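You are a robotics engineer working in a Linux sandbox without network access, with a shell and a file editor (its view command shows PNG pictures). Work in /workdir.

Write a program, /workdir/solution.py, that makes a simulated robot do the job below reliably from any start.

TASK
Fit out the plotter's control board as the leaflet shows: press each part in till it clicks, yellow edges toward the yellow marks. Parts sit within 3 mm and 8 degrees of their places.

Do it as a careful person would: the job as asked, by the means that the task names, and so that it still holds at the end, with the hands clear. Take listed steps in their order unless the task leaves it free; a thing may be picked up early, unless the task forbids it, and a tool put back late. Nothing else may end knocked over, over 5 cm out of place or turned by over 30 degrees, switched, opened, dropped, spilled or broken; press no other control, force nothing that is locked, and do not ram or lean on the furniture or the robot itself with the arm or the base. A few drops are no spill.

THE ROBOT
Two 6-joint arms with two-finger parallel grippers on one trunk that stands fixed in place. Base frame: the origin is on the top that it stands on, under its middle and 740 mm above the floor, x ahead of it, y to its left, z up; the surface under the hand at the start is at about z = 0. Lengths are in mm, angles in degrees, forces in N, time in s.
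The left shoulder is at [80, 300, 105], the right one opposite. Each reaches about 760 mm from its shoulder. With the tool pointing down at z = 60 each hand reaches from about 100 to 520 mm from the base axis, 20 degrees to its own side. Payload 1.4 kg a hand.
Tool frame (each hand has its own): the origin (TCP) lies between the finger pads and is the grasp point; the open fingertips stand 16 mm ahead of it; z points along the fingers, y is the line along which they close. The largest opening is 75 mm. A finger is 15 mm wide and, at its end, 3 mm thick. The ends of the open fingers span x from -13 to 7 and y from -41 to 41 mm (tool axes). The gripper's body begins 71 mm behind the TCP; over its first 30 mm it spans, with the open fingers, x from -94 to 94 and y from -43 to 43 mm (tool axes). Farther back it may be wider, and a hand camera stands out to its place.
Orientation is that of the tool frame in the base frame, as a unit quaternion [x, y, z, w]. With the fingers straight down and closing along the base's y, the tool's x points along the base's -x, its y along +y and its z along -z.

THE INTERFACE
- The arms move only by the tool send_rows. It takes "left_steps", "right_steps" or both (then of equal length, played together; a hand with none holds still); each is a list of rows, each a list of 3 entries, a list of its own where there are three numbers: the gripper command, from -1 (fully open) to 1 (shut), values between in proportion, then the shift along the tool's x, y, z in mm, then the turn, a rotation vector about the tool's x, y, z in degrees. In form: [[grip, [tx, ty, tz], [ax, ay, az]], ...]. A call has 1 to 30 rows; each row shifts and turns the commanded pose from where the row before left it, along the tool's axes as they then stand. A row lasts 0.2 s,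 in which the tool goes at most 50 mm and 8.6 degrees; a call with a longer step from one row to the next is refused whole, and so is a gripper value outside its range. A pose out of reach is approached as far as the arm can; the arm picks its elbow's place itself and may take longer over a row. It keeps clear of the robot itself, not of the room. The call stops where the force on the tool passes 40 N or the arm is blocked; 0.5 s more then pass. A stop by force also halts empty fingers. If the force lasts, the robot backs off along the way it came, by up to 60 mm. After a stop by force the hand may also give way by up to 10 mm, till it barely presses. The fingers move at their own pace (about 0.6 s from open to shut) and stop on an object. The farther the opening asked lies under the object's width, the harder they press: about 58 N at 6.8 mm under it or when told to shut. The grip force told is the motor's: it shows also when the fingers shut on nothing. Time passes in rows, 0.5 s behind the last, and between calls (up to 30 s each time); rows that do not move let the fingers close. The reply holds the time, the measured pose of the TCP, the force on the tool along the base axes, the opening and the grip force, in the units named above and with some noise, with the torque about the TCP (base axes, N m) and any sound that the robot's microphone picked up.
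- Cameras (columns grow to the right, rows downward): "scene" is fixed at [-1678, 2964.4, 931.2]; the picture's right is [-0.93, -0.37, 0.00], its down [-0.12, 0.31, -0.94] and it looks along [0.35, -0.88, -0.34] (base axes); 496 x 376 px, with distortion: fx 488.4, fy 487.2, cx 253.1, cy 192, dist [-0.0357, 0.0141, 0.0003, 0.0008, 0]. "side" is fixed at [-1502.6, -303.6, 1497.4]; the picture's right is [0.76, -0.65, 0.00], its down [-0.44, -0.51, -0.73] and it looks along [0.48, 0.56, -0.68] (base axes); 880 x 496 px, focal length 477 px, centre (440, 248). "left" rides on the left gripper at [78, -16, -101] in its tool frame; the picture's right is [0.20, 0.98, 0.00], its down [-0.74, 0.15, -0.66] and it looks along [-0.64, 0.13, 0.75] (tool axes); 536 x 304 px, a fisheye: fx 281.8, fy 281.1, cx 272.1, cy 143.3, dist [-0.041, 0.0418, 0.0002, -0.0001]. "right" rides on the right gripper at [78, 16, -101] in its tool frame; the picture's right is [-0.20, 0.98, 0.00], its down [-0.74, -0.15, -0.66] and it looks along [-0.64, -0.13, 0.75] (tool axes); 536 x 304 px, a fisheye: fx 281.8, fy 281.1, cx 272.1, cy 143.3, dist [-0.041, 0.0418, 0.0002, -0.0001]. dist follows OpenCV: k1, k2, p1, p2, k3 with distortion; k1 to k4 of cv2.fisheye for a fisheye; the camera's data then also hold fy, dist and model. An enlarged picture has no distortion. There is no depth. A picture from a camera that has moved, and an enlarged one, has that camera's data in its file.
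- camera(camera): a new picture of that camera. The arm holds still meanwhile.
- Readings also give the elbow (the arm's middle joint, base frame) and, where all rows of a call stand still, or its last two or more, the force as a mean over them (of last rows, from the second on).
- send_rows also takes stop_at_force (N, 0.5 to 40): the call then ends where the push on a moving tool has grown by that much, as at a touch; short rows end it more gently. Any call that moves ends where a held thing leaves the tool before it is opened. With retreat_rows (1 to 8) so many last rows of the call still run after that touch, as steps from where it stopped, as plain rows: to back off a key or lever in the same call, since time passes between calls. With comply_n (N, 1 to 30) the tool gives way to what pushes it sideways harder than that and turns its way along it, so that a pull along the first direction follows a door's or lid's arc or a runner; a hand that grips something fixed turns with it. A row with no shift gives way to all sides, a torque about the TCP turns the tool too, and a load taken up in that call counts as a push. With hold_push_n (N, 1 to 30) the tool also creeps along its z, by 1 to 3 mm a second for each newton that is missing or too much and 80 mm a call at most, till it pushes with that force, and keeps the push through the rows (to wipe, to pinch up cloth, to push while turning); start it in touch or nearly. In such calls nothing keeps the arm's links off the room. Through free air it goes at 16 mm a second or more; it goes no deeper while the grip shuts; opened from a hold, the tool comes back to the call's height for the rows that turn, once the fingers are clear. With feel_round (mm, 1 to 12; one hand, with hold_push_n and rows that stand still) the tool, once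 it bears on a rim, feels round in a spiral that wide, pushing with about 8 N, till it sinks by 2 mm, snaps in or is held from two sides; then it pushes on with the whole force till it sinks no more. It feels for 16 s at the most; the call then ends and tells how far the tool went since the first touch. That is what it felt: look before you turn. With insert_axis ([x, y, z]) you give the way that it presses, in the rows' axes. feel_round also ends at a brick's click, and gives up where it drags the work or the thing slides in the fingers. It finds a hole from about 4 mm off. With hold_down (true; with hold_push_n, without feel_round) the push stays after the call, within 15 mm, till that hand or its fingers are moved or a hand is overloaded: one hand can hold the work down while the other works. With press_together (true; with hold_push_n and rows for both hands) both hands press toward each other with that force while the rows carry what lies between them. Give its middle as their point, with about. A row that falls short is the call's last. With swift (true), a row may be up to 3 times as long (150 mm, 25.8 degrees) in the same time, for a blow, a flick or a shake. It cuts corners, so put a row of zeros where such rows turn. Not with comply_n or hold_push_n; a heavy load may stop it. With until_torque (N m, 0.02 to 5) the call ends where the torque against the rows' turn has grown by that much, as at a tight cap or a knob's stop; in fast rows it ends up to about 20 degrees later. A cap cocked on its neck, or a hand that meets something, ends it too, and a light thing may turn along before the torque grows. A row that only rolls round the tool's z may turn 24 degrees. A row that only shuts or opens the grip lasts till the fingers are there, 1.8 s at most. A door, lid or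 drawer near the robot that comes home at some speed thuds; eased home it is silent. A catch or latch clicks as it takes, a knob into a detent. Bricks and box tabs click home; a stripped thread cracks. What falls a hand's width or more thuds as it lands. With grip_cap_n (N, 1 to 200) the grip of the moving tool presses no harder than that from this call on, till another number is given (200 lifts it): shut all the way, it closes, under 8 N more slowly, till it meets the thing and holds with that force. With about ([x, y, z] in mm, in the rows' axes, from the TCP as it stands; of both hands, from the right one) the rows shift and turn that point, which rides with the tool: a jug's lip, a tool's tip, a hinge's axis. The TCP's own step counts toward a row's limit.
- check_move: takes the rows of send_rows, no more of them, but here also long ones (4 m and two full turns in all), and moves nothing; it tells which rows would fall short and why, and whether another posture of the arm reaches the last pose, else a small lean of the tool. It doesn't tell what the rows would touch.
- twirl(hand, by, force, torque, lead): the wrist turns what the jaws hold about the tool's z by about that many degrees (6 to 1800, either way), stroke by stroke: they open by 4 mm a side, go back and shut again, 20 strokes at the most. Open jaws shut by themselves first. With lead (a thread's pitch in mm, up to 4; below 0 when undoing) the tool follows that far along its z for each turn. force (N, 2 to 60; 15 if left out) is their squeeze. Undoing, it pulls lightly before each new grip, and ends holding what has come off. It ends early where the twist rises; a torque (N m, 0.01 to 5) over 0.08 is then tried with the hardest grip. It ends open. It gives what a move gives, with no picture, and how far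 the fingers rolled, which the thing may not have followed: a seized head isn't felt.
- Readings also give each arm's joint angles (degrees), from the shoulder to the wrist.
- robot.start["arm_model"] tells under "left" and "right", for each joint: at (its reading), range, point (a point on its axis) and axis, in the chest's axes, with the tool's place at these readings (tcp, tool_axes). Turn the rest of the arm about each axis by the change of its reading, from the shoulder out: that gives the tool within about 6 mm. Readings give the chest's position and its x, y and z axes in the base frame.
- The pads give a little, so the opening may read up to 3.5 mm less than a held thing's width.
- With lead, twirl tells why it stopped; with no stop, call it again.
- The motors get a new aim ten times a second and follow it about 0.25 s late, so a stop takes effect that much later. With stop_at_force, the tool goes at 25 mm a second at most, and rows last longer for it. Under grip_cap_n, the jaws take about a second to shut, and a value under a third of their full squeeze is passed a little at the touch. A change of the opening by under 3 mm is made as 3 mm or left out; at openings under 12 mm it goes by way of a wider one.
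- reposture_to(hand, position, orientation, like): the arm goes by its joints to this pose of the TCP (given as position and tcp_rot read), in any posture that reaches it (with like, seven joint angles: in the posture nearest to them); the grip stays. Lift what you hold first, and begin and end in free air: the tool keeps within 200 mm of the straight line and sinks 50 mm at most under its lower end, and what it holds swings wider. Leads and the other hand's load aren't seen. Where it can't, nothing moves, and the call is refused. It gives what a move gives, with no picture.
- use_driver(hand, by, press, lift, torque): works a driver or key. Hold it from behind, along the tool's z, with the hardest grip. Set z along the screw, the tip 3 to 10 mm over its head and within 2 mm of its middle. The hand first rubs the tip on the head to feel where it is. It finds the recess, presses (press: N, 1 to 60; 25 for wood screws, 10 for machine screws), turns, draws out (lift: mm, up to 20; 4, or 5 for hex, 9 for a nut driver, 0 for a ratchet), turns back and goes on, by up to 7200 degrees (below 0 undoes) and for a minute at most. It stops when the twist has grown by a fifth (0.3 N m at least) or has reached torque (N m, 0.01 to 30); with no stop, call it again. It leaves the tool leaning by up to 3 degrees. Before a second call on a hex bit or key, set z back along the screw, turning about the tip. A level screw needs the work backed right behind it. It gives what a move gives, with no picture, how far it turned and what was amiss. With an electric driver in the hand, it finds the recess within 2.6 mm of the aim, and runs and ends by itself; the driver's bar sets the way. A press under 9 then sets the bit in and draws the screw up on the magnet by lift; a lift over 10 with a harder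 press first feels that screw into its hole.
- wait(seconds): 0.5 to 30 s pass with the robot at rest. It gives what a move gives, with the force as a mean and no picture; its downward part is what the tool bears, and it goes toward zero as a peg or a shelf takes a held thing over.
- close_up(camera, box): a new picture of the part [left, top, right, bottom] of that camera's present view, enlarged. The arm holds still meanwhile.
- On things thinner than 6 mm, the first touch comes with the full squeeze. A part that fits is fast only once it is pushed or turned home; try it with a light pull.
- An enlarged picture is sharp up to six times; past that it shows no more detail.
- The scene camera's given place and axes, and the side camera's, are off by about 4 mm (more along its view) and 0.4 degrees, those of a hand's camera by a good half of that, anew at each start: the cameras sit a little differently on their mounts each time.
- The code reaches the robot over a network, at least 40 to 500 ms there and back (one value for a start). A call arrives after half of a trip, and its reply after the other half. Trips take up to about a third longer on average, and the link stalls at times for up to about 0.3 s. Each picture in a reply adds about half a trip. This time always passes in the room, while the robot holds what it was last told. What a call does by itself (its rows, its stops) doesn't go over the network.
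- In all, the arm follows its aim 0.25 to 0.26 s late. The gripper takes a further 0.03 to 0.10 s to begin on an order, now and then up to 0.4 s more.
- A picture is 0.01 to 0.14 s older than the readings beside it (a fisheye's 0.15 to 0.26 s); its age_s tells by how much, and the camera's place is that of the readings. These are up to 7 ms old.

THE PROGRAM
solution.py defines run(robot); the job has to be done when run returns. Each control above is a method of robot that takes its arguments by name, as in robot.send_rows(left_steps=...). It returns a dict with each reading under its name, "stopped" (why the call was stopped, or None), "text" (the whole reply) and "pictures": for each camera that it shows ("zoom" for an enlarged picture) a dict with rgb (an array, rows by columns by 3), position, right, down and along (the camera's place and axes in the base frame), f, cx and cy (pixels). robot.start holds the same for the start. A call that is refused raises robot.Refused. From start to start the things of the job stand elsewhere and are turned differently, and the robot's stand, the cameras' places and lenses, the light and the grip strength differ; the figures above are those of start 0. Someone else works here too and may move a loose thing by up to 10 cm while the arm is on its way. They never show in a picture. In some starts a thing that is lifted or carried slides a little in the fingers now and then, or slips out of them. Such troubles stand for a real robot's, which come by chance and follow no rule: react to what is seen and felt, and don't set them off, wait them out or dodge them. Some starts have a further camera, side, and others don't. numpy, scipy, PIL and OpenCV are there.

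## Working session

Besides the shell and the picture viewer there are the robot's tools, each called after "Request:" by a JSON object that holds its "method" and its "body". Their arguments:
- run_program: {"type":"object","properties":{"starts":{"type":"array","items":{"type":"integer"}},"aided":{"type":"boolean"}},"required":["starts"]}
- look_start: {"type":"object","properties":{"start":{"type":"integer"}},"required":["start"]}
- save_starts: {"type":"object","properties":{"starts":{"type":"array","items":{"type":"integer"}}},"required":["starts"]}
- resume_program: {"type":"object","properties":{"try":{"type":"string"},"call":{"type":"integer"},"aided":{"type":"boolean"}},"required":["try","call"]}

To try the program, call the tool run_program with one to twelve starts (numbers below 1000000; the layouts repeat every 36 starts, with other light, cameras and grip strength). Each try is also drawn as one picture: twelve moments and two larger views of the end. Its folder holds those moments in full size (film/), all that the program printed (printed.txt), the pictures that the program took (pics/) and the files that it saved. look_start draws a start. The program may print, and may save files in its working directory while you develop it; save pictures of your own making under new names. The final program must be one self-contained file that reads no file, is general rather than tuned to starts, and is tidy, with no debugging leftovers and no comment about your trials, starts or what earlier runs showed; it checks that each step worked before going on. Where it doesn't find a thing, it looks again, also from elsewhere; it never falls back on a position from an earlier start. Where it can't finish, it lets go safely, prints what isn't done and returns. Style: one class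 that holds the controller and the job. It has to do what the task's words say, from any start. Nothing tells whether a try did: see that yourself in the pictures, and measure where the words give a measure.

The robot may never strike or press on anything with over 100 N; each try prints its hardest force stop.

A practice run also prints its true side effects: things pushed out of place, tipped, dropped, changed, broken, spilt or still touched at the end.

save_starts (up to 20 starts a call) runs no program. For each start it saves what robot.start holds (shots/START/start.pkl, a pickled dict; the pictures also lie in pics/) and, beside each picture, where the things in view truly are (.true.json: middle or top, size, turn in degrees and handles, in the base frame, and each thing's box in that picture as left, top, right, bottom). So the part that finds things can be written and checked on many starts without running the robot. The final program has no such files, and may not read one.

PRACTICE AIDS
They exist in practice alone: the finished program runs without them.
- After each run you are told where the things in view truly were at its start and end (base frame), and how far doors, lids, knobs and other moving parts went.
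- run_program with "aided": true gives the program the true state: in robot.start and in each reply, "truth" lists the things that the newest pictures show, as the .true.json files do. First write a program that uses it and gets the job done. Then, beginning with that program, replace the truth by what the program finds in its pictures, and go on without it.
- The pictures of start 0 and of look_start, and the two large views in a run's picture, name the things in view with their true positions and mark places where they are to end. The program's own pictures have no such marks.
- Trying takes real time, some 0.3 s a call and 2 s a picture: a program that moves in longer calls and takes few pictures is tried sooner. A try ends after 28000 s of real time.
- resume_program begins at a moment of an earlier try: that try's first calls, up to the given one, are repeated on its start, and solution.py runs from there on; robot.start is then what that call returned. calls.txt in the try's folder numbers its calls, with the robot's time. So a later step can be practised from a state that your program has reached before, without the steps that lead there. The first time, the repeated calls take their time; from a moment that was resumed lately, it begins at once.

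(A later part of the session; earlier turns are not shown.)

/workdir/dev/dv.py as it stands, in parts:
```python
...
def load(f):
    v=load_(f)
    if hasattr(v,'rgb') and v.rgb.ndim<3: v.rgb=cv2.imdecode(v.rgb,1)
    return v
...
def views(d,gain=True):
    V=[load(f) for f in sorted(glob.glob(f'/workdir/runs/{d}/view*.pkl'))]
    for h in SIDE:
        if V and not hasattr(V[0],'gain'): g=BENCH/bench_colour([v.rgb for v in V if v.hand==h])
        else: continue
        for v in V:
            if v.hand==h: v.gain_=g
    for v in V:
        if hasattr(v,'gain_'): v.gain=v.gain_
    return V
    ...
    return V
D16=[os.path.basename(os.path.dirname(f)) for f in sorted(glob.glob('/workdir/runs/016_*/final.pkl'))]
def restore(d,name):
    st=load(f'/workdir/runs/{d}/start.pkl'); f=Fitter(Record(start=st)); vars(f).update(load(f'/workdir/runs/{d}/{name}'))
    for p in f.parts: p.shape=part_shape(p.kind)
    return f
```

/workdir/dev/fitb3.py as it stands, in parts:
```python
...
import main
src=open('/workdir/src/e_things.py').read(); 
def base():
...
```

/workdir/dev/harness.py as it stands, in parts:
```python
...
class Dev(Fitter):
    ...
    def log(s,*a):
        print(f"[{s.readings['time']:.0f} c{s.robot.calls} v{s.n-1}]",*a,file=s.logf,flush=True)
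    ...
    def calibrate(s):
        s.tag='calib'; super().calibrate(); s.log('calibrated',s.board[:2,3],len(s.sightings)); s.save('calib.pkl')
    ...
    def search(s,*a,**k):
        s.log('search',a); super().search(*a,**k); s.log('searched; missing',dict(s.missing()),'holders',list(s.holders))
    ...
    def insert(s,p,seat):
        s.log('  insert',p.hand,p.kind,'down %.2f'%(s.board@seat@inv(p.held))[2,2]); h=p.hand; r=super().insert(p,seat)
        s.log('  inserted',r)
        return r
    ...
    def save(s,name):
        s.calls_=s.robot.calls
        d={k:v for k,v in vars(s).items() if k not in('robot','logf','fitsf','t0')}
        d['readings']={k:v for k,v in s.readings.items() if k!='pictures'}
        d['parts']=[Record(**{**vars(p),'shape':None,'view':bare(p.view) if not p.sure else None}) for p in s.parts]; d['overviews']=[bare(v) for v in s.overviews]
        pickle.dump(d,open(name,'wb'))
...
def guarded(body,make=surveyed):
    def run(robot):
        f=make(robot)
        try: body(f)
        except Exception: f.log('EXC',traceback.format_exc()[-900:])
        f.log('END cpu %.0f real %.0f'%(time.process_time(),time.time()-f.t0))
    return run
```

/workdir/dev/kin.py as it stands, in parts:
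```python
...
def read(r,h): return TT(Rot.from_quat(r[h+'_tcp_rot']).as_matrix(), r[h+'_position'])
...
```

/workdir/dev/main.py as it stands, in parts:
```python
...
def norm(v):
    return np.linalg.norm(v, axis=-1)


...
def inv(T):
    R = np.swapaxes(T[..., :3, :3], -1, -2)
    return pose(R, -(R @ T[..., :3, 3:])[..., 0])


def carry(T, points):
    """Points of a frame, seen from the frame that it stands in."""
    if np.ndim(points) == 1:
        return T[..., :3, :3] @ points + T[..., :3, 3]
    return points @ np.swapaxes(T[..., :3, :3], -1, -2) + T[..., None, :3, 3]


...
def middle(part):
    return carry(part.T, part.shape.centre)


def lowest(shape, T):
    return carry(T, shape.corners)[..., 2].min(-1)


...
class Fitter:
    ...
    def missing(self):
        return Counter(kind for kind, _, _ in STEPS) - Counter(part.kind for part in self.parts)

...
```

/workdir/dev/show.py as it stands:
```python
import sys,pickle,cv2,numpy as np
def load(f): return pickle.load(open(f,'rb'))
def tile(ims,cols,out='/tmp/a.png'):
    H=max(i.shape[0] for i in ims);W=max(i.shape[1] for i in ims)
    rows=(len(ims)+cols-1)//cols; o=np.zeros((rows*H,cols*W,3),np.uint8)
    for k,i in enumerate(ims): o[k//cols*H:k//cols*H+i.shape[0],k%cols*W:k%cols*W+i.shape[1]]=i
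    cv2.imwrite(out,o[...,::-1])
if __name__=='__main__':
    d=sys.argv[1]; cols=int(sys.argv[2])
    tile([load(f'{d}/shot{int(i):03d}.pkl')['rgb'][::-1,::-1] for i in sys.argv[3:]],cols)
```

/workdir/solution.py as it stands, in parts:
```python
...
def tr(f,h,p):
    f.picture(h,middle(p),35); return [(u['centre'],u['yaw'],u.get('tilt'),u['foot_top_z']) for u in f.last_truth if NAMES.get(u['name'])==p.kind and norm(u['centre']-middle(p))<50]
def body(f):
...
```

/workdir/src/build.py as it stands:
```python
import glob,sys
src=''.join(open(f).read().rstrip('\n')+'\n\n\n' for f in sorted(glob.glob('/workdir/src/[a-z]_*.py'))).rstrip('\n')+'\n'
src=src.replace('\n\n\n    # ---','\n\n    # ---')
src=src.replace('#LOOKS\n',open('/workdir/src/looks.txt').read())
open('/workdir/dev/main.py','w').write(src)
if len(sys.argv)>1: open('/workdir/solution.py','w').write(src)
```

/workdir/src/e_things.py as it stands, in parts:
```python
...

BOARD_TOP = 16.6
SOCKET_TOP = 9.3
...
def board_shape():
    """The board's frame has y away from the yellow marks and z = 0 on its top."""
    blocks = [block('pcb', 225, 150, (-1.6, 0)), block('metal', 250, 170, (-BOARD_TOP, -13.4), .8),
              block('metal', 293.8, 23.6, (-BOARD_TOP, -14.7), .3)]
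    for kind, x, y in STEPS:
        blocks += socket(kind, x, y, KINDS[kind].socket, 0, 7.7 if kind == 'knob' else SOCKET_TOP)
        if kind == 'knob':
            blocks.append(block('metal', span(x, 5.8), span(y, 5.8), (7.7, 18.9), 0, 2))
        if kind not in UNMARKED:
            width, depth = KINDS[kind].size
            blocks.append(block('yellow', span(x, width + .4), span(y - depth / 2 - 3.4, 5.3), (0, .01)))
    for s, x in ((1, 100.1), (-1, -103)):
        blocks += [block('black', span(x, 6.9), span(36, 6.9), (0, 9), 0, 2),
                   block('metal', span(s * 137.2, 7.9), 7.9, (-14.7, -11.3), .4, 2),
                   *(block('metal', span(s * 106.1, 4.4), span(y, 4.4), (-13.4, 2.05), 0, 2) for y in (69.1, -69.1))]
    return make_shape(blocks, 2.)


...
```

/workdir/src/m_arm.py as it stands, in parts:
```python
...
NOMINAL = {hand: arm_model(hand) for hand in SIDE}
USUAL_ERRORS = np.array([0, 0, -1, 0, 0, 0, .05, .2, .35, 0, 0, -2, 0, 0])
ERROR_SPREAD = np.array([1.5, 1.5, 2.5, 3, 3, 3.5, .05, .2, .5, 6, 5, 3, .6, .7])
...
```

Request:
{"method": "run_program", "body": {"starts": [3], "aided": true}}

```text
start 3: the program ran to its end; ended at 231 s after 68 calls; force stops 0; side effects: none; picture: runs/031_start3/film.png
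truly, at the start (base frame, mm): controller module middle [293.0, 189.0, 9.0], turned 95.0 degrees; display module middle [349.0, -134.0, 8.0], turned -106.0 degrees; stepper driver module middle [344.0, 160.0, 11.0], turned 89.0 degrees; stepper driver module middle [437.0, 378.0, 13.0], turned 147.0 degrees; relay middle [398.0, -153.0, 8.0], turned 11.0 degrees; motor plug middle [413.0, -331.0, 7.0], turned 6.0 degrees; motor plug middle [307.0, -62.0, 21.0], turned 27.0 degrees; motor plug middle [462.0, -158.0, 7.0], turned 176.0 degrees; power plug middle [445.0, 37.0, 6.0], turned -70.0 degrees; menu knob middle [462.0, 129.0, 9.0], turned 111.0 degrees; parts holder middle [315.0, 300.0, 8.0], turned -90.0 degrees; parts holder middle [315.0, -240.0, 8.0], turned -90.0 degrees; leaflet middle [638.0, 63.0, 133.0], turned -95.0 degrees
truly, at the end (base frame, mm): controller module middle [373.0, -8.0, 27.0], turned 1.0 degrees; display module middle [349.0, -134.0, 8.0], turned -106.0 degrees; stepper driver module middle [344.0, 160.0, 11.0], turned 89.0 degrees; stepper driver module middle [437.0, 378.0, 13.0], turned 147.0 degrees; relay middle [398.0, -153.0, 8.0], turned 11.0 degrees; motor plug middle [413.0, -331.0, 7.0], turned 6.0 degrees; motor plug middle [307.0, -62.0, 21.0], turned 36.0 degrees; motor plug middle [462.0, -158.0, 7.0], turned 176.0 degrees; power plug middle [445.0, 37.0, 6.0], turned -70.0 degrees; menu knob middle [462.0, 129.0, 9.0], turned 111.0 degrees; parts holder middle [315.0, -240.0, 8.0], turned -90.0 degrees; leaflet middle [638.0, 63.0, 133.0], turned -95.0 degrees; parts holder middle [315.0, 300.0, 8.0], turned -90.0 degrees
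```

```bash
cd /workdir && for n in 3; do echo == $n; cut -c1-200 runs/031_start$n/log.txt; done
```

```text
== 3
[7 c4 v-1] PART motor plug [308 -58  23] up[ 0. -0.  1.] low 10.5 y3.0 | d[1 4 2] tilt 0 yaw 27.0 [ 92.4 -19.4   6. ] right 13.100000381469727 61.859074789181676 [-0.  -0.2 28. ]
[12 c7 v0]     track fit 0.77 col 0.87 yel 69 sh 1.00 n271 [-0.4 -1.6 -0.7  1.3  1.1 -0.3]
[15 c9 v1]     track fit 0.73 col 0.86 yel 72 sh 1.00 n276 [ 0.3 -0.6  0.   0.3  0.3 -0.1]
[22 c15 v1]     clasp w 11.9/13.1 err [-0.9  0.8  0.9 -0.   0.2  0.1]
[54 c18 v2] twisted [-0.4  0.3 -0.1  0.3  0.3  6.1] [0.07, 0.0, -0.71] 12.2 [([307.0, -62.0, 21.0], 30.0, 0, [9.0, 33.0])]
[85 c20 v3] twisted [-0.3  0.2 -0.1  0.3  0.3  7.6] [0.09, 0.02, -0.47] 12.1 [([307.0, -62.0, 21.0], 33.0, 0, [9.0, 33.0])]
[116 c22 v4] twisted [-0.2  0.3 -0.2  0.   0.4  8.4] [0.08, -0.01, -0.32] 12.1 [([307.0, -62.0, 21.0], 34.0, 0, [9.0, 33.0])]
[147 c24 v5] twisted [-0.2  0.2 -0.2  0.   0.4  9.1] [0.02, 0.01, -0.26] 11.9 [([307.0, -62.0, 21.0], 35.0, 0, [9.0, 33.0])]
[178 c26 v6] twisted [-0.2  0.3 -0.1 -0.1  0.2  9.5] [0.07, 0.03, -0.17] 11.9 [([307.0, -62.0, 21.0], 36.0, 0, [9.0, 33.0])]
[187 c31 v6]   take right controller [298 192   8] up[0. 0. 1.] low -0.6 y3.0 | d[ 5  3 -1] tilt 0 yaw 95.0 w 18.5 cost 21 down -0.86
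[195 c35 v7]     track fit 0.72 col 0.57 yel 56 sh 1.00 n448 [-4.  -1.3 -0.8 -0.1 -0.5  0.1]
[197 c38 v8]     track fit 0.68 col -0.13 yel 29 sh 1.00 n445 [-0.5 -0.2 -0.2 -0.   0.1  0. ]
[204 c44 v8]     clasp w 17.3/18.5 err [-0.3  0.1 -1.2  0.  -0.1  0. ]
[207 c47 v9]     inspect fit 0.70 col -0.17 yel 7 sh 0.73 n252 [ 1.   0.1 -0.2 -0.2  0.2  0.4] y5.8
[213 c51 v10] down 10 28.811792758067263 [0.2, 1.0, 1.1] [([375.0, -6.0, 39.0], 1.0, 0, [30.0, 48.0])]
[215 c53 v11] down 2 19.137521824886147 [1.7, 2.6, 1.9] [([375.0, -7.0, 29.0], 1.0, 0, [20.0, 38.0])]
[217 c55 v12] down -3 16.633382840928608 [0.0, 0.1, 4.0] [([375.0, -6.0, 27.0], 1.0, 0, [18.0, 36.0])]
[218 c57 v13] down -8 16.535702851128075 [-0.6, 0.7, 5.9] [([375.0, -6.0, 27.0], 1.0, 0, [18.0, 36.0])]
[220 c59 v14] down -16 16.307624754435615 [-0.6, 1.1, 9.8] [([375.0, -6.0, 27.0], 1.0, 1, [18.0, 36.0])]
[222 c61 v15] down -30 15.879331546622609 [-2.4, -0.3, 14.8] [([376.0, -6.0, 27.0], 1.0, 2, [18.0, 37.0])]
[225 c63 v16] up 42.175156031082 [0.8, 1.0, -0.8] [([374.0, -8.0, 52.0], 1.0, 0, [43.0, 61.0])]
[231 c68 v17] let go [([373.0, -8.0, 27.0], 1.0, 0, [18.0, 36.0])]
[231 c68 v17] END cpu 3 real 218
```

```bash
cd /workdir
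ls shots 2>/dev/null | tr '\n' ' '; cd dev; python3 - <<'E'
from dv import *
import collections
T=collections.defaultdict(list)
def add(n,ts):
    for t in ts or []:
        if not any(u['name']==t['name'] and norm(np.subtract(u['centre'],t['centre']))<8 for u in T[n]): T[n].append(t)
for d in sorted(glob.glob('/workdir/shots/*')):
    n=int(os.path.basename(d))
    for f in glob.glob(d+'/pics/*.true.json'):
        j=json.load(open(f)); add(n,j if isinstance(j,list) else j.get('things'))
for d in sorted(glob.glob('/workdir/runs/01[56]_*')+glob.glob('/workdir/runs/024_*')):
    n=int(d.split('start')[1])
    for f in glob.glob(d+'/view*.pkl'):
        v=load_(f)
        add(n,getattr(v,'truth',None))
        if isinstance(getattr(v,'thing',None),dict): add(n,[v.thing])
    if os.path.exists(d+'/final.pkl'):
        th=load_(d+'/final.pkl')[3]; add(n,list(th.values()) if isinstance(th,dict) else th)
pickle.dump(dict(T),open('truths.pkl','wb'))
for n in sorted(T):
    P=[t for t in T[n] if t['name'] not in('leaflet','parts holder')]
    print(n,len(P),[(t['name'][:7],[int(c) for c in t['centre']],t.get('tilt'),[int(z) for z in t['foot_top_z']]) for t in P if t['foot_top_z'][0]>1.5])
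E
```

```text
0 1 10 11 12 13 14 15 16 17 18 19 2 3 4 5 6 7 8 9 0 12 [('display', [405, 40, 19], 0, [11, 27]), ('stepper', [389, 356, 12], 96, [3, 21]), ('motor p', [363, -248, 12], 90, [5, 18])]
1 12 [('control', [377, -157, 20], 0, [11, 29]), ('power p', [329, -244, 11], 90, [5, 18])]
2 12 [('stepper', [301, -53, 23], 0, [11, 36]), ('relay', [229, -254, 15], 97, [3, 27]), ('motor p', [314, -8, 21], 0, [9, 33])]
3 12 [('motor p', [307, -62, 21], 0, [9, 33])]
4 12 [('stepper', [232, 411, 12], 96, [3, 21]), ('purple ', [275, 546, 7], 87, [4, 11])]
5 12 [('control', [395, 66, 19], 2, [10, 29]), ('motor p', [353, -168, 21], 0, [9, 33])]
6 12 [('stepper', [264, 403, 12], 97, [3, 21])]
7 12 [('control', [245, 208, 14], 0, [5, 23]), ('power p', [341, -136, 21], 0, [9, 33])]
8 12 [('motor p', [346, 42, 21], 0, [8, 33]), ('motor p', [307, 69, 21], 0, [9, 33]), ('power p', [356, -87, 11], 90, [5, 18])]
9 12 [('stepper', [374, -47, 12], 97, [3, 21]), ('relay', [338, -387, 16], 101, [5, 27]), ('motor p', [302, -355, 12], 90, [5, 18])]
10 12 [('control', [404, 102, 20], 0, [10, 29]), ('relay', [321, -278, 24], 0, [8, 40]), ('motor p', [310, 27, 21], 0, [9, 33])]
11 12 [('control', [376, 207, 14], 0, [5, 23]), ('display', [384, -92, 18], 4, [8, 27])]
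12 12 [('control', [225, 332, 19], 0, [10, 28]), ('relay', [413, -199, 13], 90, [5, 21])]
13 12 [('motor p', [330, -31, 21], 2, [8, 33]), ('power p', [219, -42, 11], 90, [5, 18])]
14 12 [('stepper', [224, 221, 12], 97, [3, 21]), ('motor p', [317, -144, 21], 0, [9, 33])]
15 12 [('display', [400, 138, 19], 0, [11, 27]), ('stepper', [214, 358, 12], 97, [3, 21]), ('motor p', [243, -219, 12], 90, [5, 18])]
16 6 []
17 12 [('display', [249, 68, 19], 0, [11, 27]), ('purple ', [374, 250, 7], 87, [4, 11]), ('motor p', [304, 47, 21], 0, [9, 33]), ('motor p', [393, -59, 21], 0, [9, 33]), ('power p', [342, -98, 21], 0, [9, 33])]
18 12 [('motor p', [282, -51, 21], 0, [9, 33])]
19 10 [('display', [296, -58, 15], 9, [5, 26]), ('stepper', [273, 238, 23], 0, [11, 36])]
```

```bash
cd /workdir && python3 - <<'E'
import re
s=open('src/e_things.py').read()
s=s.replace("BOARD_TOP = 16.6","BOARD_TOP = 18.").replace("(-BOARD_TOP, -13.4)","(-16.6, -13.4)").replace("(-BOARD_TOP, -14.7)","(-16.6, -14.7)")
open('src/e_things.py','w').write(s)
s=open('src/m_arm.py').read()
s=s.replace(".35, 0, 0, -2, 0, 0])",".35, 0, 0, -.6, 0, 0])")
open('src/m_arm.py','w').write(s)
E
python3 src/build.py
cat > dev/run_survey.py <<'E'
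import sys; sys.path.insert(0,'/workdir/dev')
from harness import *
def body(f):
    f.calibrate(); f.search(); f.save('survey.pkl')
    f.overviews=[]
run=guarded(body,Dev)
E
cp dev/run_survey.py solution.py
cat > dev/adopt.py <<'E'
from dv import *
import shutil
ix=json.load(open('/workdir/dev/states/index.json'))
for pat in sys.argv[1:]:
  for d in sorted(glob.glob(f'/workdir/runs/{pat}_*'),key=lambda d:int(d.split('start')[1])):
    n=d.split('start')[1]
    if not os.path.exists(d+'/survey.pkl'): print(n,'NO SURVEY',open(d+'/log.txt').read()[-300:]); continue
    shutil.copy(d+'/survey.pkl',f'/workdir/dev/states/{n}.pkl'); shutil.copy(d+'/start.pkl',f'/workdir/dev/states/{n}_start.pkl')
    ix[n]=float(load_(d+'/start.pkl')['pictures']['scene']['position'][0])
    f=restore(os.path.basename(d),'survey.pkl')
    st=[(p.kind,carry(inv(f.board),middle(p)).round().astype(int).tolist(),int(np.degrees(np.arctan2(*(inv(f.board)@p.T)[[1,0],0])))) for p in f.parts if (np.abs(carry(inv(f.board),middle(p)))<(135,100,99)).all() and p.T[2,2]>.9 and lowest(p.shape,p.T)>3]
    print(n,'t%.0f'%f.readings['time'],open(d+'/log.txt').read().split()[-1],dict(f.missing()),list(f.holders),st)
json.dump(ix,open('/workdir/dev/states/index.json','w'))
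E
```

```text
(no output)
```

Request:
{"method": "run_program", "body": {"starts": [6,7,8,9,10,11,12], "aided": true}}

```text
start 6: the program ran to its end; ended at 197 s after 95 calls; force stops 0; side effects: none; picture: runs/032_start6/film.png
truly, at the start (base frame, mm): controller module middle [445.0, 289.0, 9.0], turned -9.0 degrees; display module middle [191.0, 188.0, 8.0], turned 149.0 degrees; stepper driver module middle [167.0, 344.0, 13.0], turned 122.0 degrees; stepper driver module middle [264.0, 403.0, 12.0], turned -97.0 degrees; stepper driver module middle [435.0, 462.0, 13.0], turned 73.0 degrees; purple fuse middle [492.0, 125.0, 2.0], turned 142.0 degrees; relay middle [470.0, -282.0, 8.0], turned 27.0 degrees; motor plug middle [375.0, -145.0, 7.0], turned 30.0 degrees; motor plug middle [571.0, -199.0, 7.0], turned 71.0 degrees; power plug middle [321.0, -166.0, 7.0], turned 44.0 degrees; menu knob middle [443.0, -154.0, 9.0], turned 158.0 degrees; parts holder middle [315.0, 350.0, 8.0], turned -90.0 degrees; parts holder middle [237.0, -182.0, 8.0], turned -57.0 degrees; leaflet middle [638.0, 81.0, 133.0], turned -88.0 degrees
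truly, at the end (base frame, mm): controller module middle [445.0, 289.0, 9.0], turned -9.0 degrees; display module middle [191.0, 188.0, 8.0], turned 149.0 degrees; stepper driver module middle [167.0, 344.0, 13.0], turned 122.0 degrees; stepper driver module middle [264.0, 403.0, 12.0], turned -97.0 degrees; stepper driver module middle [435.0, 462.0, 13.0], turned 73.0 degrees; purple fuse middle [492.0, 125.0, 2.0], turned 142.0 degrees; relay middle [470.0, -282.0, 8.0], turned 27.0 degrees; motor plug middle [375.0, -145.0, 7.0], turned 30.0 degrees; motor plug middle [571.0, -199.0, 7.0], turned 71.0 degrees; power plug middle [321.0, -166.0, 7.0], turned 44.0 degrees; menu knob middle [443.0, -154.0, 9.0], turned 158.0 degrees; parts holder middle [315.0, 350.0, 8.0], turned -90.0 degrees; parts holder middle [237.0, -182.0, 8.0], turned -57.0 degrees

start 7: the program ran to its end; ended at 292 s after 118 calls; force stops 0; side effects: none; picture: runs/032_start7/film.png
truly, at the start (base frame, mm): controller module middle [245.0, 208.0, 14.0], turned -54.0 degrees; display module middle [243.0, -263.0, 8.0], turned 77.0 degrees; stepper driver module middle [409.0, 23.0, 13.0], turned 4.0 degrees; stepper driver module middle [437.0, -35.0, 13.0], turned 42.0 degrees; stepper driver module middle [23.0, 83.0, 13.0], turned -148.0 degrees; purple fuse middle [484.0, 212.0, 2.0], turned -12.0 degrees; relay middle [462.0, -166.0, 8.0], turned 135.0 degrees; motor plug middle [412.0, -352.0, 7.0], turned -22.0 degrees; motor plug middle [337.0, -255.0, 9.0], turned 118.0 degrees; motor plug middle [419.0, -253.0, 7.0], turned 54.0 degrees; power plug middle [341.0, -136.0, 21.0], turned 161.0 degrees; menu knob middle [410.0, -180.0, 9.0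], turned -57.0 degrees; parts holder middle [265.0, -390.0, 8.0], turned -90.0 degrees; leaflet middle [602.0, -213.0, 133.0], turned -91.0 degrees; parts holder middle [251.0, 142.0, 8.0], turned -90.0 degrees
truly, at the end (base frame, mm): controller module middle [245.0, 208.0, 14.0], turned -54.0 degrees; stepper driver module middle [23.0, 83.0, 13.0], turned -148.0 degrees; relay middle [462.0, -166.0, 8.0], turned 135.0 degrees; motor plug middle [412.0, -352.0, 7.0], turned -22.0 degrees; motor plug middle [419.0, -253.0, 7.0], turned 54.0 degrees; power plug middle [341.0, -136.0, 21.0], turned 161.0 degrees; menu knob middle [410.0, -180.0, 9.0], turned -57.0 degrees; parts holder middle [265.0, -390.0, 8.0], turned -90.0 degrees; parts holder middle [251.0, 142.0, 8.0], turned -90.0 degrees; leaflet middle [602.0, -213.0, 133.0], turned -91.0 degrees

start 8: the program ran to its end; ended at 215 s after 108 calls; force stops 0; side effects: none; picture: runs/032_start8/film.png
truly, at the start (base frame, mm): controller module middle [399.0, 101.0, 9.0], turned 105.0 degrees; display module middle [454.0, -125.0, 8.0], turned -50.0 degrees; stepper driver module middle [419.0, -43.0, 13.0], turned 76.0 degrees; stepper driver module middle [415.0, 229.0, 13.0], turned -40.0 degrees; stepper driver module middle [334.0, 441.0, 13.0], turned 123.0 degrees; purple fuse middle [373.0, 178.0, 2.0], turned -13.0 degrees; relay middle [386.0, -164.0, 8.0], turned 19.0 degrees; motor plug middle [346.0, 42.0, 21.0], turned 27.0 degrees; motor plug middle [398.0, -262.0, 7.0], turned 114.0 degrees; motor plug middle [307.0, 69.0, 21.0], turned -85.0 degrees; power plug middle [356.0, -87.0, 11.0], turned 68.0 degrees; menu knob middle [230.0, -366.0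, 9.0], turned 15.0 degrees; parts holder middle [265.0, 300.0, 8.0], turned -90.0 degrees; parts holder middle [265.0, -240.0, 8.0], turned -90.0 degrees; leaflet middle [611.0, 98.0, 133.0], turned -91.0 degrees
truly, at the end (base frame, mm): controller module middle [399.0, 101.0, 9.0], turned 105.0 degrees; display module middle [454.0, -125.0, 8.0], turned -50.0 degrees; stepper driver module middle [415.0, 229.0, 13.0], turned -40.0 degrees; stepper driver module middle [334.0, 441.0, 13.0], turned 123.0 degrees; purple fuse middle [373.0, 178.0, 2.0], turned -13.0 degrees; relay middle [386.0, -164.0, 8.0], turned 19.0 degrees; motor plug middle [346.0, 42.0, 21.0], turned 27.0 degrees; motor plug middle [398.0, -262.0, 7.0], turned 114.0 degrees; motor plug middle [307.0, 69.0, 21.0], turned -85.0 degrees; menu knob middle [230.0, -366.0, 9.0], turned 15.0 degrees; parts holder middle [265.0, 300.0, 8.0], turned -90.0 degrees; leaflet middle [611.0, 98.0, 133.0], turned -91.0 degrees; parts holder middle [265.0, -240.0, 8.0], turned -90.0 degrees

start 9: the program ran to its end; ended at 297 s after 138 calls; force stops 0; side effects: none; picture: runs/032_start9/film.png
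truly, at the start (base frame, mm): display module middle [504.0, -308.0, 8.0], turned 10.0 degrees; stepper driver module middle [374.0, -47.0, 12.0], turned -6.0 degrees; stepper driver module middle [458.0, -77.0, 13.0], turned -136.0 degrees; stepper driver module middle [434.0, 95.0, 13.0], turned -121.0 degrees; purple fuse middle [396.0, 6.0, 2.0], turned -1.0 degrees; relay middle [338.0, -387.0, 16.0], turned -112.0 degrees; motor plug middle [452.0, -428.0, 7.0], turned -120.0 degrees; motor plug middle [302.0, -355.0, 12.0], turned 147.0 degrees; motor plug middle [399.0, -304.0, 8.0], turned -12.0 degrees; power plug middle [481.0, -180.0, 6.0], turned -153.0 degrees; menu knob middle [174.0, -489.0, 9.0], turned 10.0 degrees; parts holder middle [300.0, -407.0, 8.0], turned -97.0 degrees; parts holder middle [315.0, 100.0, 8.0], turned -90.0 degrees; leaflet middle [644.0, -116.0, 133.0], turned -92.0 degrees
truly, at the end (base frame, mm): controller module middle [97.0, 134.0, 9.0], turned 141.0 degrees; display module middle [504.0, -308.0, 8.0], turned 10.0 degrees; stepper driver module middle [374.0, -47.0, 12.0], turned -6.0 degrees; stepper driver module middle [458.0, -77.0, 13.0], turned -136.0 degrees; stepper driver module middle [434.0, 95.0, 13.0], turned -121.0 degrees; purple fuse middle [396.0, 6.0, 2.0], turned -1.0 degrees; relay middle [338.0, -387.0, 16.0], turned -112.0 degrees; motor plug middle [452.0, -428.0, 7.0], turned -120.0 degrees; motor plug middle [302.0, -355.0, 12.0], turned 147.0 degrees; motor plug middle [399.0, -304.0, 8.0], turned -12.0 degrees; power plug middle [481.0, -180.0, 6.0], turned -153.0 degrees; menu knob middle [174.0, -489.0, 9.0], turned 10.0 degrees; parts holder middle [300.0, -407.0, 8.0], turned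 -97.0 degrees; parts holder middle [315.0, 100.0, 8.0], turned -90.0 degrees; leaflet middle [644.0, -116.0, 133.0], turned -92.0 degrees

start 10: the program ran to its end; ended at 406 s after 189 calls; force stops 0; side effects: none; picture: runs/032_start10/film.png
truly, at the start (base frame, mm): controller module middle [404.0, 102.0, 20.0], turned 176.0 degrees; stepper driver module middle [382.0, 281.0, 13.0], turned 146.0 degrees; stepper driver module middle [266.0, 170.0, 10.0], turned 121.0 degrees; stepper driver module middle [302.0, 420.0, 7.0], turned 53.0 degrees; purple fuse middle [405.0, 203.0, 2.0], turned 36.0 degrees; relay middle [321.0, -278.0, 24.0], turned 88.0 degrees; motor plug middle [490.0, -354.0, 7.0], turned 145.0 degrees; motor plug middle [454.0, -88.0, 7.0], turned 149.0 degrees; motor plug middle [310.0, 27.0, 21.0], turned 79.0 degrees; power plug middle [453.0, -241.0, 6.0], turned 87.0 degrees; menu knob middle [460.0, -7.0, 9.0], turned -61.0 degrees; parts holder middle [311.0, -218.0, 8.0], turned -102.0 degrees; parts holder middle [233.0, 332.0, 8.0], turned -108.0 degrees; leaflet middle [613.0, 122.0, 133.0], turned -83.0 degrees
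truly, at the end (base frame, mm): stepper driver module middle [266.0, 170.0, 10.0], turned 121.0 degrees; stepper driver module middle [302.0, 420.0, 7.0], turned 53.0 degrees; relay middle [321.0, -278.0, 24.0], turned 88.0 degrees; motor plug middle [490.0, -354.0, 7.0], turned 145.0 degrees; motor plug middle [454.0, -88.0, 7.0], turned 149.0 degrees; motor plug middle [310.0, 27.0, 21.0], turned 79.0 degrees; power plug middle [453.0, -241.0, 6.0], turned 87.0 degrees; menu knob middle [460.0, -7.0, 9.0], turned -61.0 degrees; parts holder middle [233.0, 332.0, 8.0], turned -108.0 degrees; parts holder middle [311.0, -218.0, 8.0], turned -102.0 degrees; leaflet middle [613.0, 122.0, 133.0], turned -83.0 degrees

start 11: the program ran to its end; ended at 274 s after 114 calls; force stops 0; side effects: none; picture: runs/032_start11/film.png
truly, at the start (base frame, mm): controller module middle [376.0, 207.0, 14.0], turned 25.0 degrees; display module middle [384.0, -92.0, 18.0], turned -59.0 degrees; stepper driver module middle [416.0, 16.0, 11.0], turned -17.0 degrees; stepper driver module middle [107.0, 77.0, 13.0], turned 172.0 degrees; stepper driver module middle [518.0, 299.0, 13.0], turned -51.0 degrees; purple fuse middle [445.0, 140.0, 2.0], turned 46.0 degrees; relay middle [486.0, -220.0, 8.0], turned -131.0 degrees; motor plug middle [516.0, 26.0, 7.0], turned -173.0 degrees; motor plug middle [465.0, 67.0, 7.0], turned -31.0 degrees; motor plug middle [422.0, -220.0, 7.0], turned -106.0 degrees; menu knob middle [160.0, -123.0, 9.0], turned -144.0 degrees; parts holder middle [357.0, 287.0, 8.0], turned -114.0 degrees; parts holder middle [315.0, -240.0, 8.0], turned -90.0 degrees; leaflet middle [656.0, 10.0, 133.0], turned -88.0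 degrees
truly, at the end (base frame, mm): controller module middle [376.0, 207.0, 14.0], turned 25.0 degrees; display module middle [384.0, -92.0, 18.0], turned -59.0 degrees; stepper driver module middle [416.0, 16.0, 11.0], turned -17.0 degrees; stepper driver module middle [107.0, 77.0, 13.0], turned 172.0 degrees; stepper driver module middle [518.0, 299.0, 13.0], turned -51.0 degrees; purple fuse middle [445.0, 140.0, 2.0], turned 46.0 degrees; relay middle [486.0, -220.0, 8.0], turned -131.0 degrees; motor plug middle [516.0, 26.0, 7.0], turned -173.0 degrees; motor plug middle [465.0, 67.0, 7.0], turned -31.0 degrees; motor plug middle [422.0, -220.0, 7.0], turned -106.0 degrees; power plug middle [200.0, -171.0, 6.0], turned -177.0 degrees; menu knob middle [160.0, -123.0, 9.0], turned -144.0 degrees; parts holder middle [357.0, 287.0, 8.0], turned -114.0 degrees; leaflet middle [656.0, 10.0, 133.0], turned -88.0 degrees; parts holder middle [315.0, -240.0, 8.0], turned -90.0 degrees

start 12: the program ran to its end; ended at 186 s after 94 calls; force stops 0; side effects: none; picture: runs/032_start12/film.png
truly, at the start (base frame, mm): controller module middle [225.0, 332.0, 19.0], turned -107.0 degrees; display module middle [432.0, -24.0, 8.0], turned 125.0 degrees; stepper driver module middle [379.0, 319.0, 13.0], turned -10.0 degrees; purple fuse middle [419.0, 324.0, 2.0], turned 169.0 degrees; relay middle [413.0, -199.0, 13.0], turned -4.0 degrees; motor plug middle [315.0, -5.0, 12.0], turned -36.0 degrees; parts holder middle [350.0, -163.0, 8.0], turned -87.0 degrees; parts holder middle [209.0, 410.0, 8.0], turned -107.0 degrees; leaflet middle [651.0, 119.0, 133.0], turned -94.0 degrees
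truly, at the end (base frame, mm): controller module middle [225.0, 332.0, 19.0], turned -107.0 degrees; stepper driver module middle [136.0, 133.0, 13.0], turned -140.0 degrees; stepper driver module middle [379.0, 319.0, 13.0], turned -10.0 degrees; stepper driver module middle [155.0, 506.0, 10.0], turned 131.0 degrees; purple fuse middle [419.0, 324.0, 2.0], turned 169.0 degrees; relay middle [413.0, -199.0, 13.0], turned -4.0 degrees; parts holder middle [209.0, 410.0, 8.0], turned -107.0 degrees; parts holder middle [350.0, -163.0, 8.0], turned -87.0 degrees
```

Request:
{"method": "run_program", "body": {"starts": [13,14,15,16,17,18,19], "aided": true}}

```text
start 13: the program ran to its end; ended at 224 s after 104 calls; force stops 0; side effects: none; picture: runs/033_start13/film.png
truly, at the start (base frame, mm): controller module middle [152.0, 469.0, 9.0], turned 110.0 degrees; stepper driver module middle [250.0, 468.0, 13.0], turned -90.0 degrees; stepper driver module middle [458.0, 242.0, 13.0], turned -106.0 degrees; relay middle [264.0, -259.0, 12.0], turned -175.0 degrees; motor plug middle [330.0, -31.0, 21.0], turned 21.0 degrees; menu knob middle [379.0, 186.0, 9.0], turned -148.0 degrees; parts holder middle [265.0, 350.0, 8.0], turned -90.0 degrees; parts holder middle [322.0, -175.0, 8.0], turned -85.0 degrees; leaflet middle [590.0, -18.0, 133.0], turned -95.0 degrees
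truly, at the end (base frame, mm): controller module middle [152.0, 469.0, 9.0], turned 110.0 degrees; stepper driver module middle [250.0, 468.0, 13.0], turned -90.0 degrees; stepper driver module middle [458.0, 242.0, 13.0], turned -106.0 degrees; relay middle [264.0, -259.0, 12.0], turned -175.0 degrees; motor plug middle [330.0, -31.0, 21.0], turned 21.0 degrees; motor plug middle [250.0, -54.0, 8.0], turned -28.0 degrees; power plug middle [219.0, -42.0, 11.0], turned -137.0 degrees; menu knob middle [379.0, 186.0, 9.0], turned -148.0 degrees; parts holder middle [265.0, 350.0, 8.0], turned -90.0 degrees; parts holder middle [322.0, -175.0, 8.0], turned -85.0 degrees

start 14: the program ran to its end; ended at 289 s after 121 calls; force stops 0; side effects: none; picture: runs/033_start14/film.png
truly, at the start (base frame, mm): controller module middle [351.0, 260.0, 12.0], turned -6.0 degrees; display module middle [165.0, 10.0, 8.0], turned -97.0 degrees; stepper driver module middle [475.0, -149.0, 13.0], turned 21.0 degrees; stepper driver module middle [224.0, 221.0, 12.0], turned 121.0 degrees; purple fuse middle [388.0, 105.0, 2.0], turned 169.0 degrees; relay middle [220.0, -178.0, 10.0], turned 130.0 degrees; motor plug middle [447.0, 78.0, 7.0], turned -130.0 degrees; motor plug middle [317.0, -144.0, 21.0], turned 133.0 degrees; motor plug middle [265.0, -277.0, 8.0], turned -131.0 degrees; power plug middle [441.0, -372.0, 6.0], turned 91.0 degrees; parts holder middle [278.0, 235.0, 8.0], turned -84.0 degrees; parts holder middle [289.0, -387.0, 8.0], turned -102.0 degrees; leaflet middle [607.0, -142.0, 133.0], turned -87.0 degrees
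truly, at the end (base frame, mm): controller module middle [351.0, 260.0, 12.0], turned -6.0 degrees; display module middle [165.0, 10.0, 8.0], turned -97.0 degrees; stepper driver module middle [475.0, -149.0, 13.0], turned 21.0 degrees; stepper driver module middle [224.0, 221.0, 12.0], turned 121.0 degrees; relay middle [220.0, -178.0, 10.0], turned 130.0 degrees; motor plug middle [317.0, -144.0, 21.0], turned 133.0 degrees; motor plug middle [265.0, -277.0, 8.0], turned -131.0 degrees; power plug middle [441.0, -372.0, 6.0], turned 91.0 degrees; parts holder middle [278.0, 235.0, 8.0], turned -84.0 degrees; parts holder middle [289.0, -387.0, 8.0], turned -102.0 degrees

start 15: the program ran to its end; ended at 223 s after 98 calls; force stops 0; side effects: none; picture: runs/033_start15/film.png
truly, at the start (base frame, mm): controller module middle [453.0, 53.0, 9.0], turned -63.0 degrees; display module middle [400.0, 138.0, 19.0], turned 128.0 degrees; stepper driver module middle [411.0, 483.0, 13.0], turned 39.0 degrees; stepper driver module middle [214.0, 358.0, 12.0], turned -178.0 degrees; purple fuse middle [330.0, 456.0, 2.0], turned -53.0 degrees; relay middle [436.0, -297.0, 8.0], turned 137.0 degrees; motor plug middle [447.0, 221.0, 7.0], turned -14.0 degrees; motor plug middle [303.0, -8.0, 9.0], turned -117.0 degrees; motor plug middle [243.0, -219.0, 12.0], turned 133.0 degrees; menu knob middle [402.0, -164.0, 9.0], turned 53.0 degrees; parts holder middle [294.0, -144.0, 8.0], turned -87.0 degrees; parts holder middle [211.0, 387.0, 8.0], turned -90.0 degrees; leaflet middle [621.0, 81.0, 133.0], turned -102.0 degrees
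truly, at the end (base frame, mm): controller module middle [453.0, 53.0, 9.0], turned -63.0 degrees; display module middle [400.0, 138.0, 19.0], turned 128.0 degrees; stepper driver module middle [411.0, 483.0, 13.0], turned 39.0 degrees; stepper driver module middle [214.0, 358.0, 12.0], turned -178.0 degrees; stepper driver module middle [206.0, 79.0, 13.0], turned -32.0 degrees; purple fuse middle [330.0, 456.0, 2.0], turned -53.0 degrees; relay middle [436.0, -297.0, 8.0], turned 137.0 degrees; motor plug middle [447.0, 221.0, 7.0], turned -14.0 degrees; power plug middle [211.0, 157.0, 6.0], turned 103.0 degrees; menu knob middle [402.0, -164.0, 9.0], turned 53.0 degrees; parts holder middle [211.0, 387.0, 8.0], turned -90.0 degrees; parts holder middle [294.0, -144.0, 8.0], turned -87.0 degrees

start 16: the program ran to its end; ended at 205 s after 95 calls; force stops 0; side effects: none; picture: runs/033_start16/film.png
truly, at the start (base frame, mm): display module middle [463.0, -147.0, 8.0], turned 114.0 degrees; stepper driver module middle [440.0, 21.0, 13.0], turned 64.0 degrees; relay middle [424.0, -69.0, 8.0], turned 152.0 degrees; motor plug middle [336.0, -155.0, 8.0], turned -31.0 degrees; power plug middle [332.0, -430.0, 6.0], turned -178.0 degrees; menu knob middle [417.0, -246.0, 9.0], turned -168.0 degrees; parts holder middle [265.0, -290.0, 8.0], turned -90.0 degrees; parts holder middle [265.0, 250.0, 8.0], turned -90.0 degrees; leaflet middle [603.0, -44.0, 133.0], turned -88.0 degrees
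truly, at the end (base frame, mm): stepper driver module middle [440.0, 21.0, 13.0], turned 64.0 degrees; purple fuse middle [241.0, 118.0, 2.0], turned 119.0 degrees; relay middle [424.0, -69.0, 8.0], turned 152.0 degrees; power plug middle [332.0, -430.0, 6.0], turned -178.0 degrees; menu knob middle [417.0, -246.0, 9.0], turned -168.0 degrees; parts holder middle [265.0, 250.0, 8.0], turned -90.0 degrees; parts holder middle [265.0, -290.0, 8.0], turned -90.0 degrees; leaflet middle [603.0, -44.0, 133.0], turned -88.0 degrees

start 17: the program ran to its end; ended at 302 s after 125 calls; force stops 0; side effects: none; picture: runs/033_start17/film.png
truly, at the start (base frame, mm): controller module middle [451.0, -43.0, 9.0], turned -20.0 degrees; display module middle [249.0, 68.0, 19.0], turned -117.0 degrees; stepper driver module middle [437.0, 208.0, 13.0], turned 59.0 degrees; stepper driver module middle [311.0, 394.0, 13.0], turned -7.0 degrees; purple fuse middle [374.0, 250.0, 7.0], turned -136.0 degrees; relay middle [467.0, -128.0, 8.0], turned -144.0 degrees; motor plug middle [304.0, 47.0, 21.0], turned -98.0 degrees; motor plug middle [393.0, -59.0, 21.0], turned -39.0 degrees; motor plug middle [462.0, -197.0, 7.0], turned 65.0 degrees; power plug middle [342.0, -98.0, 21.0], turned -47.0 degrees; parts holder middle [315.0, 250.0, 8.0], turned -90.0 degrees; parts holder middle [315.0, -290.0, 8.0], turned -90.0 degrees; leaflet middle [639.0, -115.0, 133.0], turned -85.0 degrees
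truly, at the end (base frame, mm): controller module middle [451.0, -43.0, 9.0], turned -20.0 degrees; display module middle [249.0, 68.0, 19.0], turned -117.0 degrees; stepper driver module middle [206.0, 142.0, 13.0], turned -172.0 degrees; stepper driver module middle [311.0, 394.0, 13.0], turned -7.0 degrees; purple fuse middle [374.0, 250.0, 7.0], turned -136.0 degrees; relay middle [467.0, -128.0, 8.0], turned -144.0 degrees; motor plug middle [304.0, 47.0, 21.0], turned -98.0 degrees; motor plug middle [393.0, -59.0, 21.0], turned -39.0 degrees; motor plug middle [462.0, -197.0, 7.0], turned 65.0 degrees; power plug middle [342.0, -98.0, 21.0], turned -47.0 degrees; menu knob middle [79.0, -86.0, 9.0], turned 28.0 degrees; leaflet middle [639.0, -115.0, 133.0], turned -85.0 degrees; parts holder middle [315.0, 250.0, 8.0], turned -90.0 degrees; parts holder middle [315.0, -290.0, 8.0], turned -90.0 degrees

start 18: the program ran to its end; ended at 248 s after 116 calls; force stops 0; side effects: none; picture: runs/033_start18/film.png
truly, at the start (base frame, mm): controller module middle [419.0, 135.0, 9.0], turned 53.0 degrees; display module middle [452.0, -324.0, 8.0], turned 141.0 degrees; stepper driver module middle [420.0, -142.0, 10.0], turned -2.0 degrees; stepper driver module middle [294.0, 91.0, 13.0], turned 43.0 degrees; stepper driver module middle [367.0, 399.0, 13.0], turned 31.0 degrees; relay middle [471.0, -178.0, 8.0], turned -173.0 degrees; motor plug middle [282.0, -51.0, 21.0], turned 66.0 degrees; motor plug middle [390.0, -508.0, 7.0], turned 84.0 degrees; menu knob middle [453.0, -257.0, 9.0], turned 105.0 degrees; parts holder middle [315.0, -340.0, 8.0], turned -90.0 degrees; parts holder middle [315.0, 200.0, 8.0],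 turned -90.0 degrees; leaflet middle [647.0, -195.0, 133.0], turned -94.0 degrees
truly, at the end (base frame, mm): display module middle [452.0, -324.0, 8.0], turned 141.0 degrees; stepper driver module middle [367.0, 399.0, 13.0], turned 31.0 degrees; purple fuse middle [194.0, 196.0, 2.0], turned -2.0 degrees; relay middle [471.0, -178.0, 8.0], turned -173.0 degrees; motor plug middle [390.0, -508.0, 7.0], turned 84.0 degrees; power plug middle [130.0, -361.0, 6.0], turned -24.0 degrees; menu knob middle [453.0, -257.0, 9.0], turned 105.0 degrees; parts holder middle [315.0, 200.0, 8.0], turned -90.0 degrees; parts holder middle [315.0, -340.0, 8.0], turned -90.0 degrees

start 19: the program ran to its end; ended at 304 s after 146 calls; force stops 0; side effects: none; picture: runs/033_start19/film.png
truly, at the start (base frame, mm): controller module middle [414.0, 277.0, 9.0], turned 147.0 degrees; display module middle [296.0, -58.0, 15.0], turned -103.0 degrees; stepper driver module middle [444.0, 352.0, 13.0], turned -28.0 degrees; stepper driver module middle [273.0, 238.0, 23.0], turned 133.0 degrees; relay middle [179.0, -45.0, 8.0], turned -78.0 degrees; motor plug middle [313.0, -276.0, 7.0], turned -3.0 degrees; motor plug middle [235.0, 7.0, 7.0], turned 159.0 degrees; motor plug middle [149.0, -213.0, 7.0], turned -29.0 degrees; power plug middle [120.0, -87.0, 6.0], turned -136.0 degrees; menu knob middle [310.0, 13.0, 9.0], turned -178.0 degrees; leaflet middle [581.0, 247.0, 133.0], turned -88.0 degrees; parts holder middle [265.0, 450.0, 8.0], turned -90.0 degrees; parts holder middle [302.0, -115.0, 8.0], turned -90.0 degrees
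truly, at the end (base frame, mm): controller module middle [414.0, 277.0, 9.0], turned 147.0 degrees; display module middle [296.0, -58.0, 15.0], turned -103.0 degrees; stepper driver module middle [444.0, 352.0, 13.0], turned -28.0 degrees; stepper driver module middle [273.0, 238.0, 23.0], turned 133.0 degrees; stepper driver module middle [224.0, 204.0, 23.0], turned 48.0 degrees; purple fuse middle [110.0, 419.0, 2.0], turned 15.0 degrees; relay middle [179.0, -45.0, 8.0], turned -78.0 degrees; motor plug middle [313.0, -276.0, 7.0], turned -3.0 degrees; motor plug middle [235.0, 7.0, 7.0], turned 159.0 degrees; motor plug middle [149.0, -213.0, 7.0], turned -29.0 degrees; power plug middle [120.0, -87.0, 6.0], turned -136.0 degrees; menu knob middle [310.0, 13.0, 9.0], turned -178.0 degrees; leaflet middle [581.0, 247.0, 133.0], turned -88.0 degrees; parts holder middle [302.0, -115.0, 8.0], turned -90.0 degrees; parts holder middle [265.0, 450.0, 8.0], turned -90.0 degrees
```

```bash
cd /workdir/dev && python3 adopt.py 032 033
```

```text
6 t196 247 {} [0, 1] []
7 t291 318 {} [0, 1] [('power plug', [15, 62, 4], -109)]
8 t215 263 {} [0, 1] [('motor plug', [-13, 69, 5], 117), ('motor plug', [-38, 30, 5], 5)]
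9 t297 351 {} [0, 1] []
10 t406 467 {} [1, 0] [('motor plug', [5, -16, 4], 168), ('controller', [-70, 80, 4], -93)]
11 t274 304 {} [0, 1] [('display', [125, 57, 3], 30)]
12 t186 248 {} [0, 1] []
13 t224 233 {} [0, 1] [('motor plug', [111, 56, 4], 110)]
14 t288 272 {} [0, 1] [('motor plug', [75, -7, 4], -136)]
15 t223 230 {} [0, 1] [('display', [-5, 70, -2], -142)]
16 t205 221 {} [0, 1] []
17 t302 272 {} [0, 1] [('power plug', [77, 19, 5], 42), ('motor plug', [-67, -24, 4], -8), ('motor plug', [39, 67, 6], 50)]
18 t248 251 {} [0, 1] [('motor plug', [-21, -43, 5], 155)]
19 t303 299 {'stepper': 2} [0, 1] []
```

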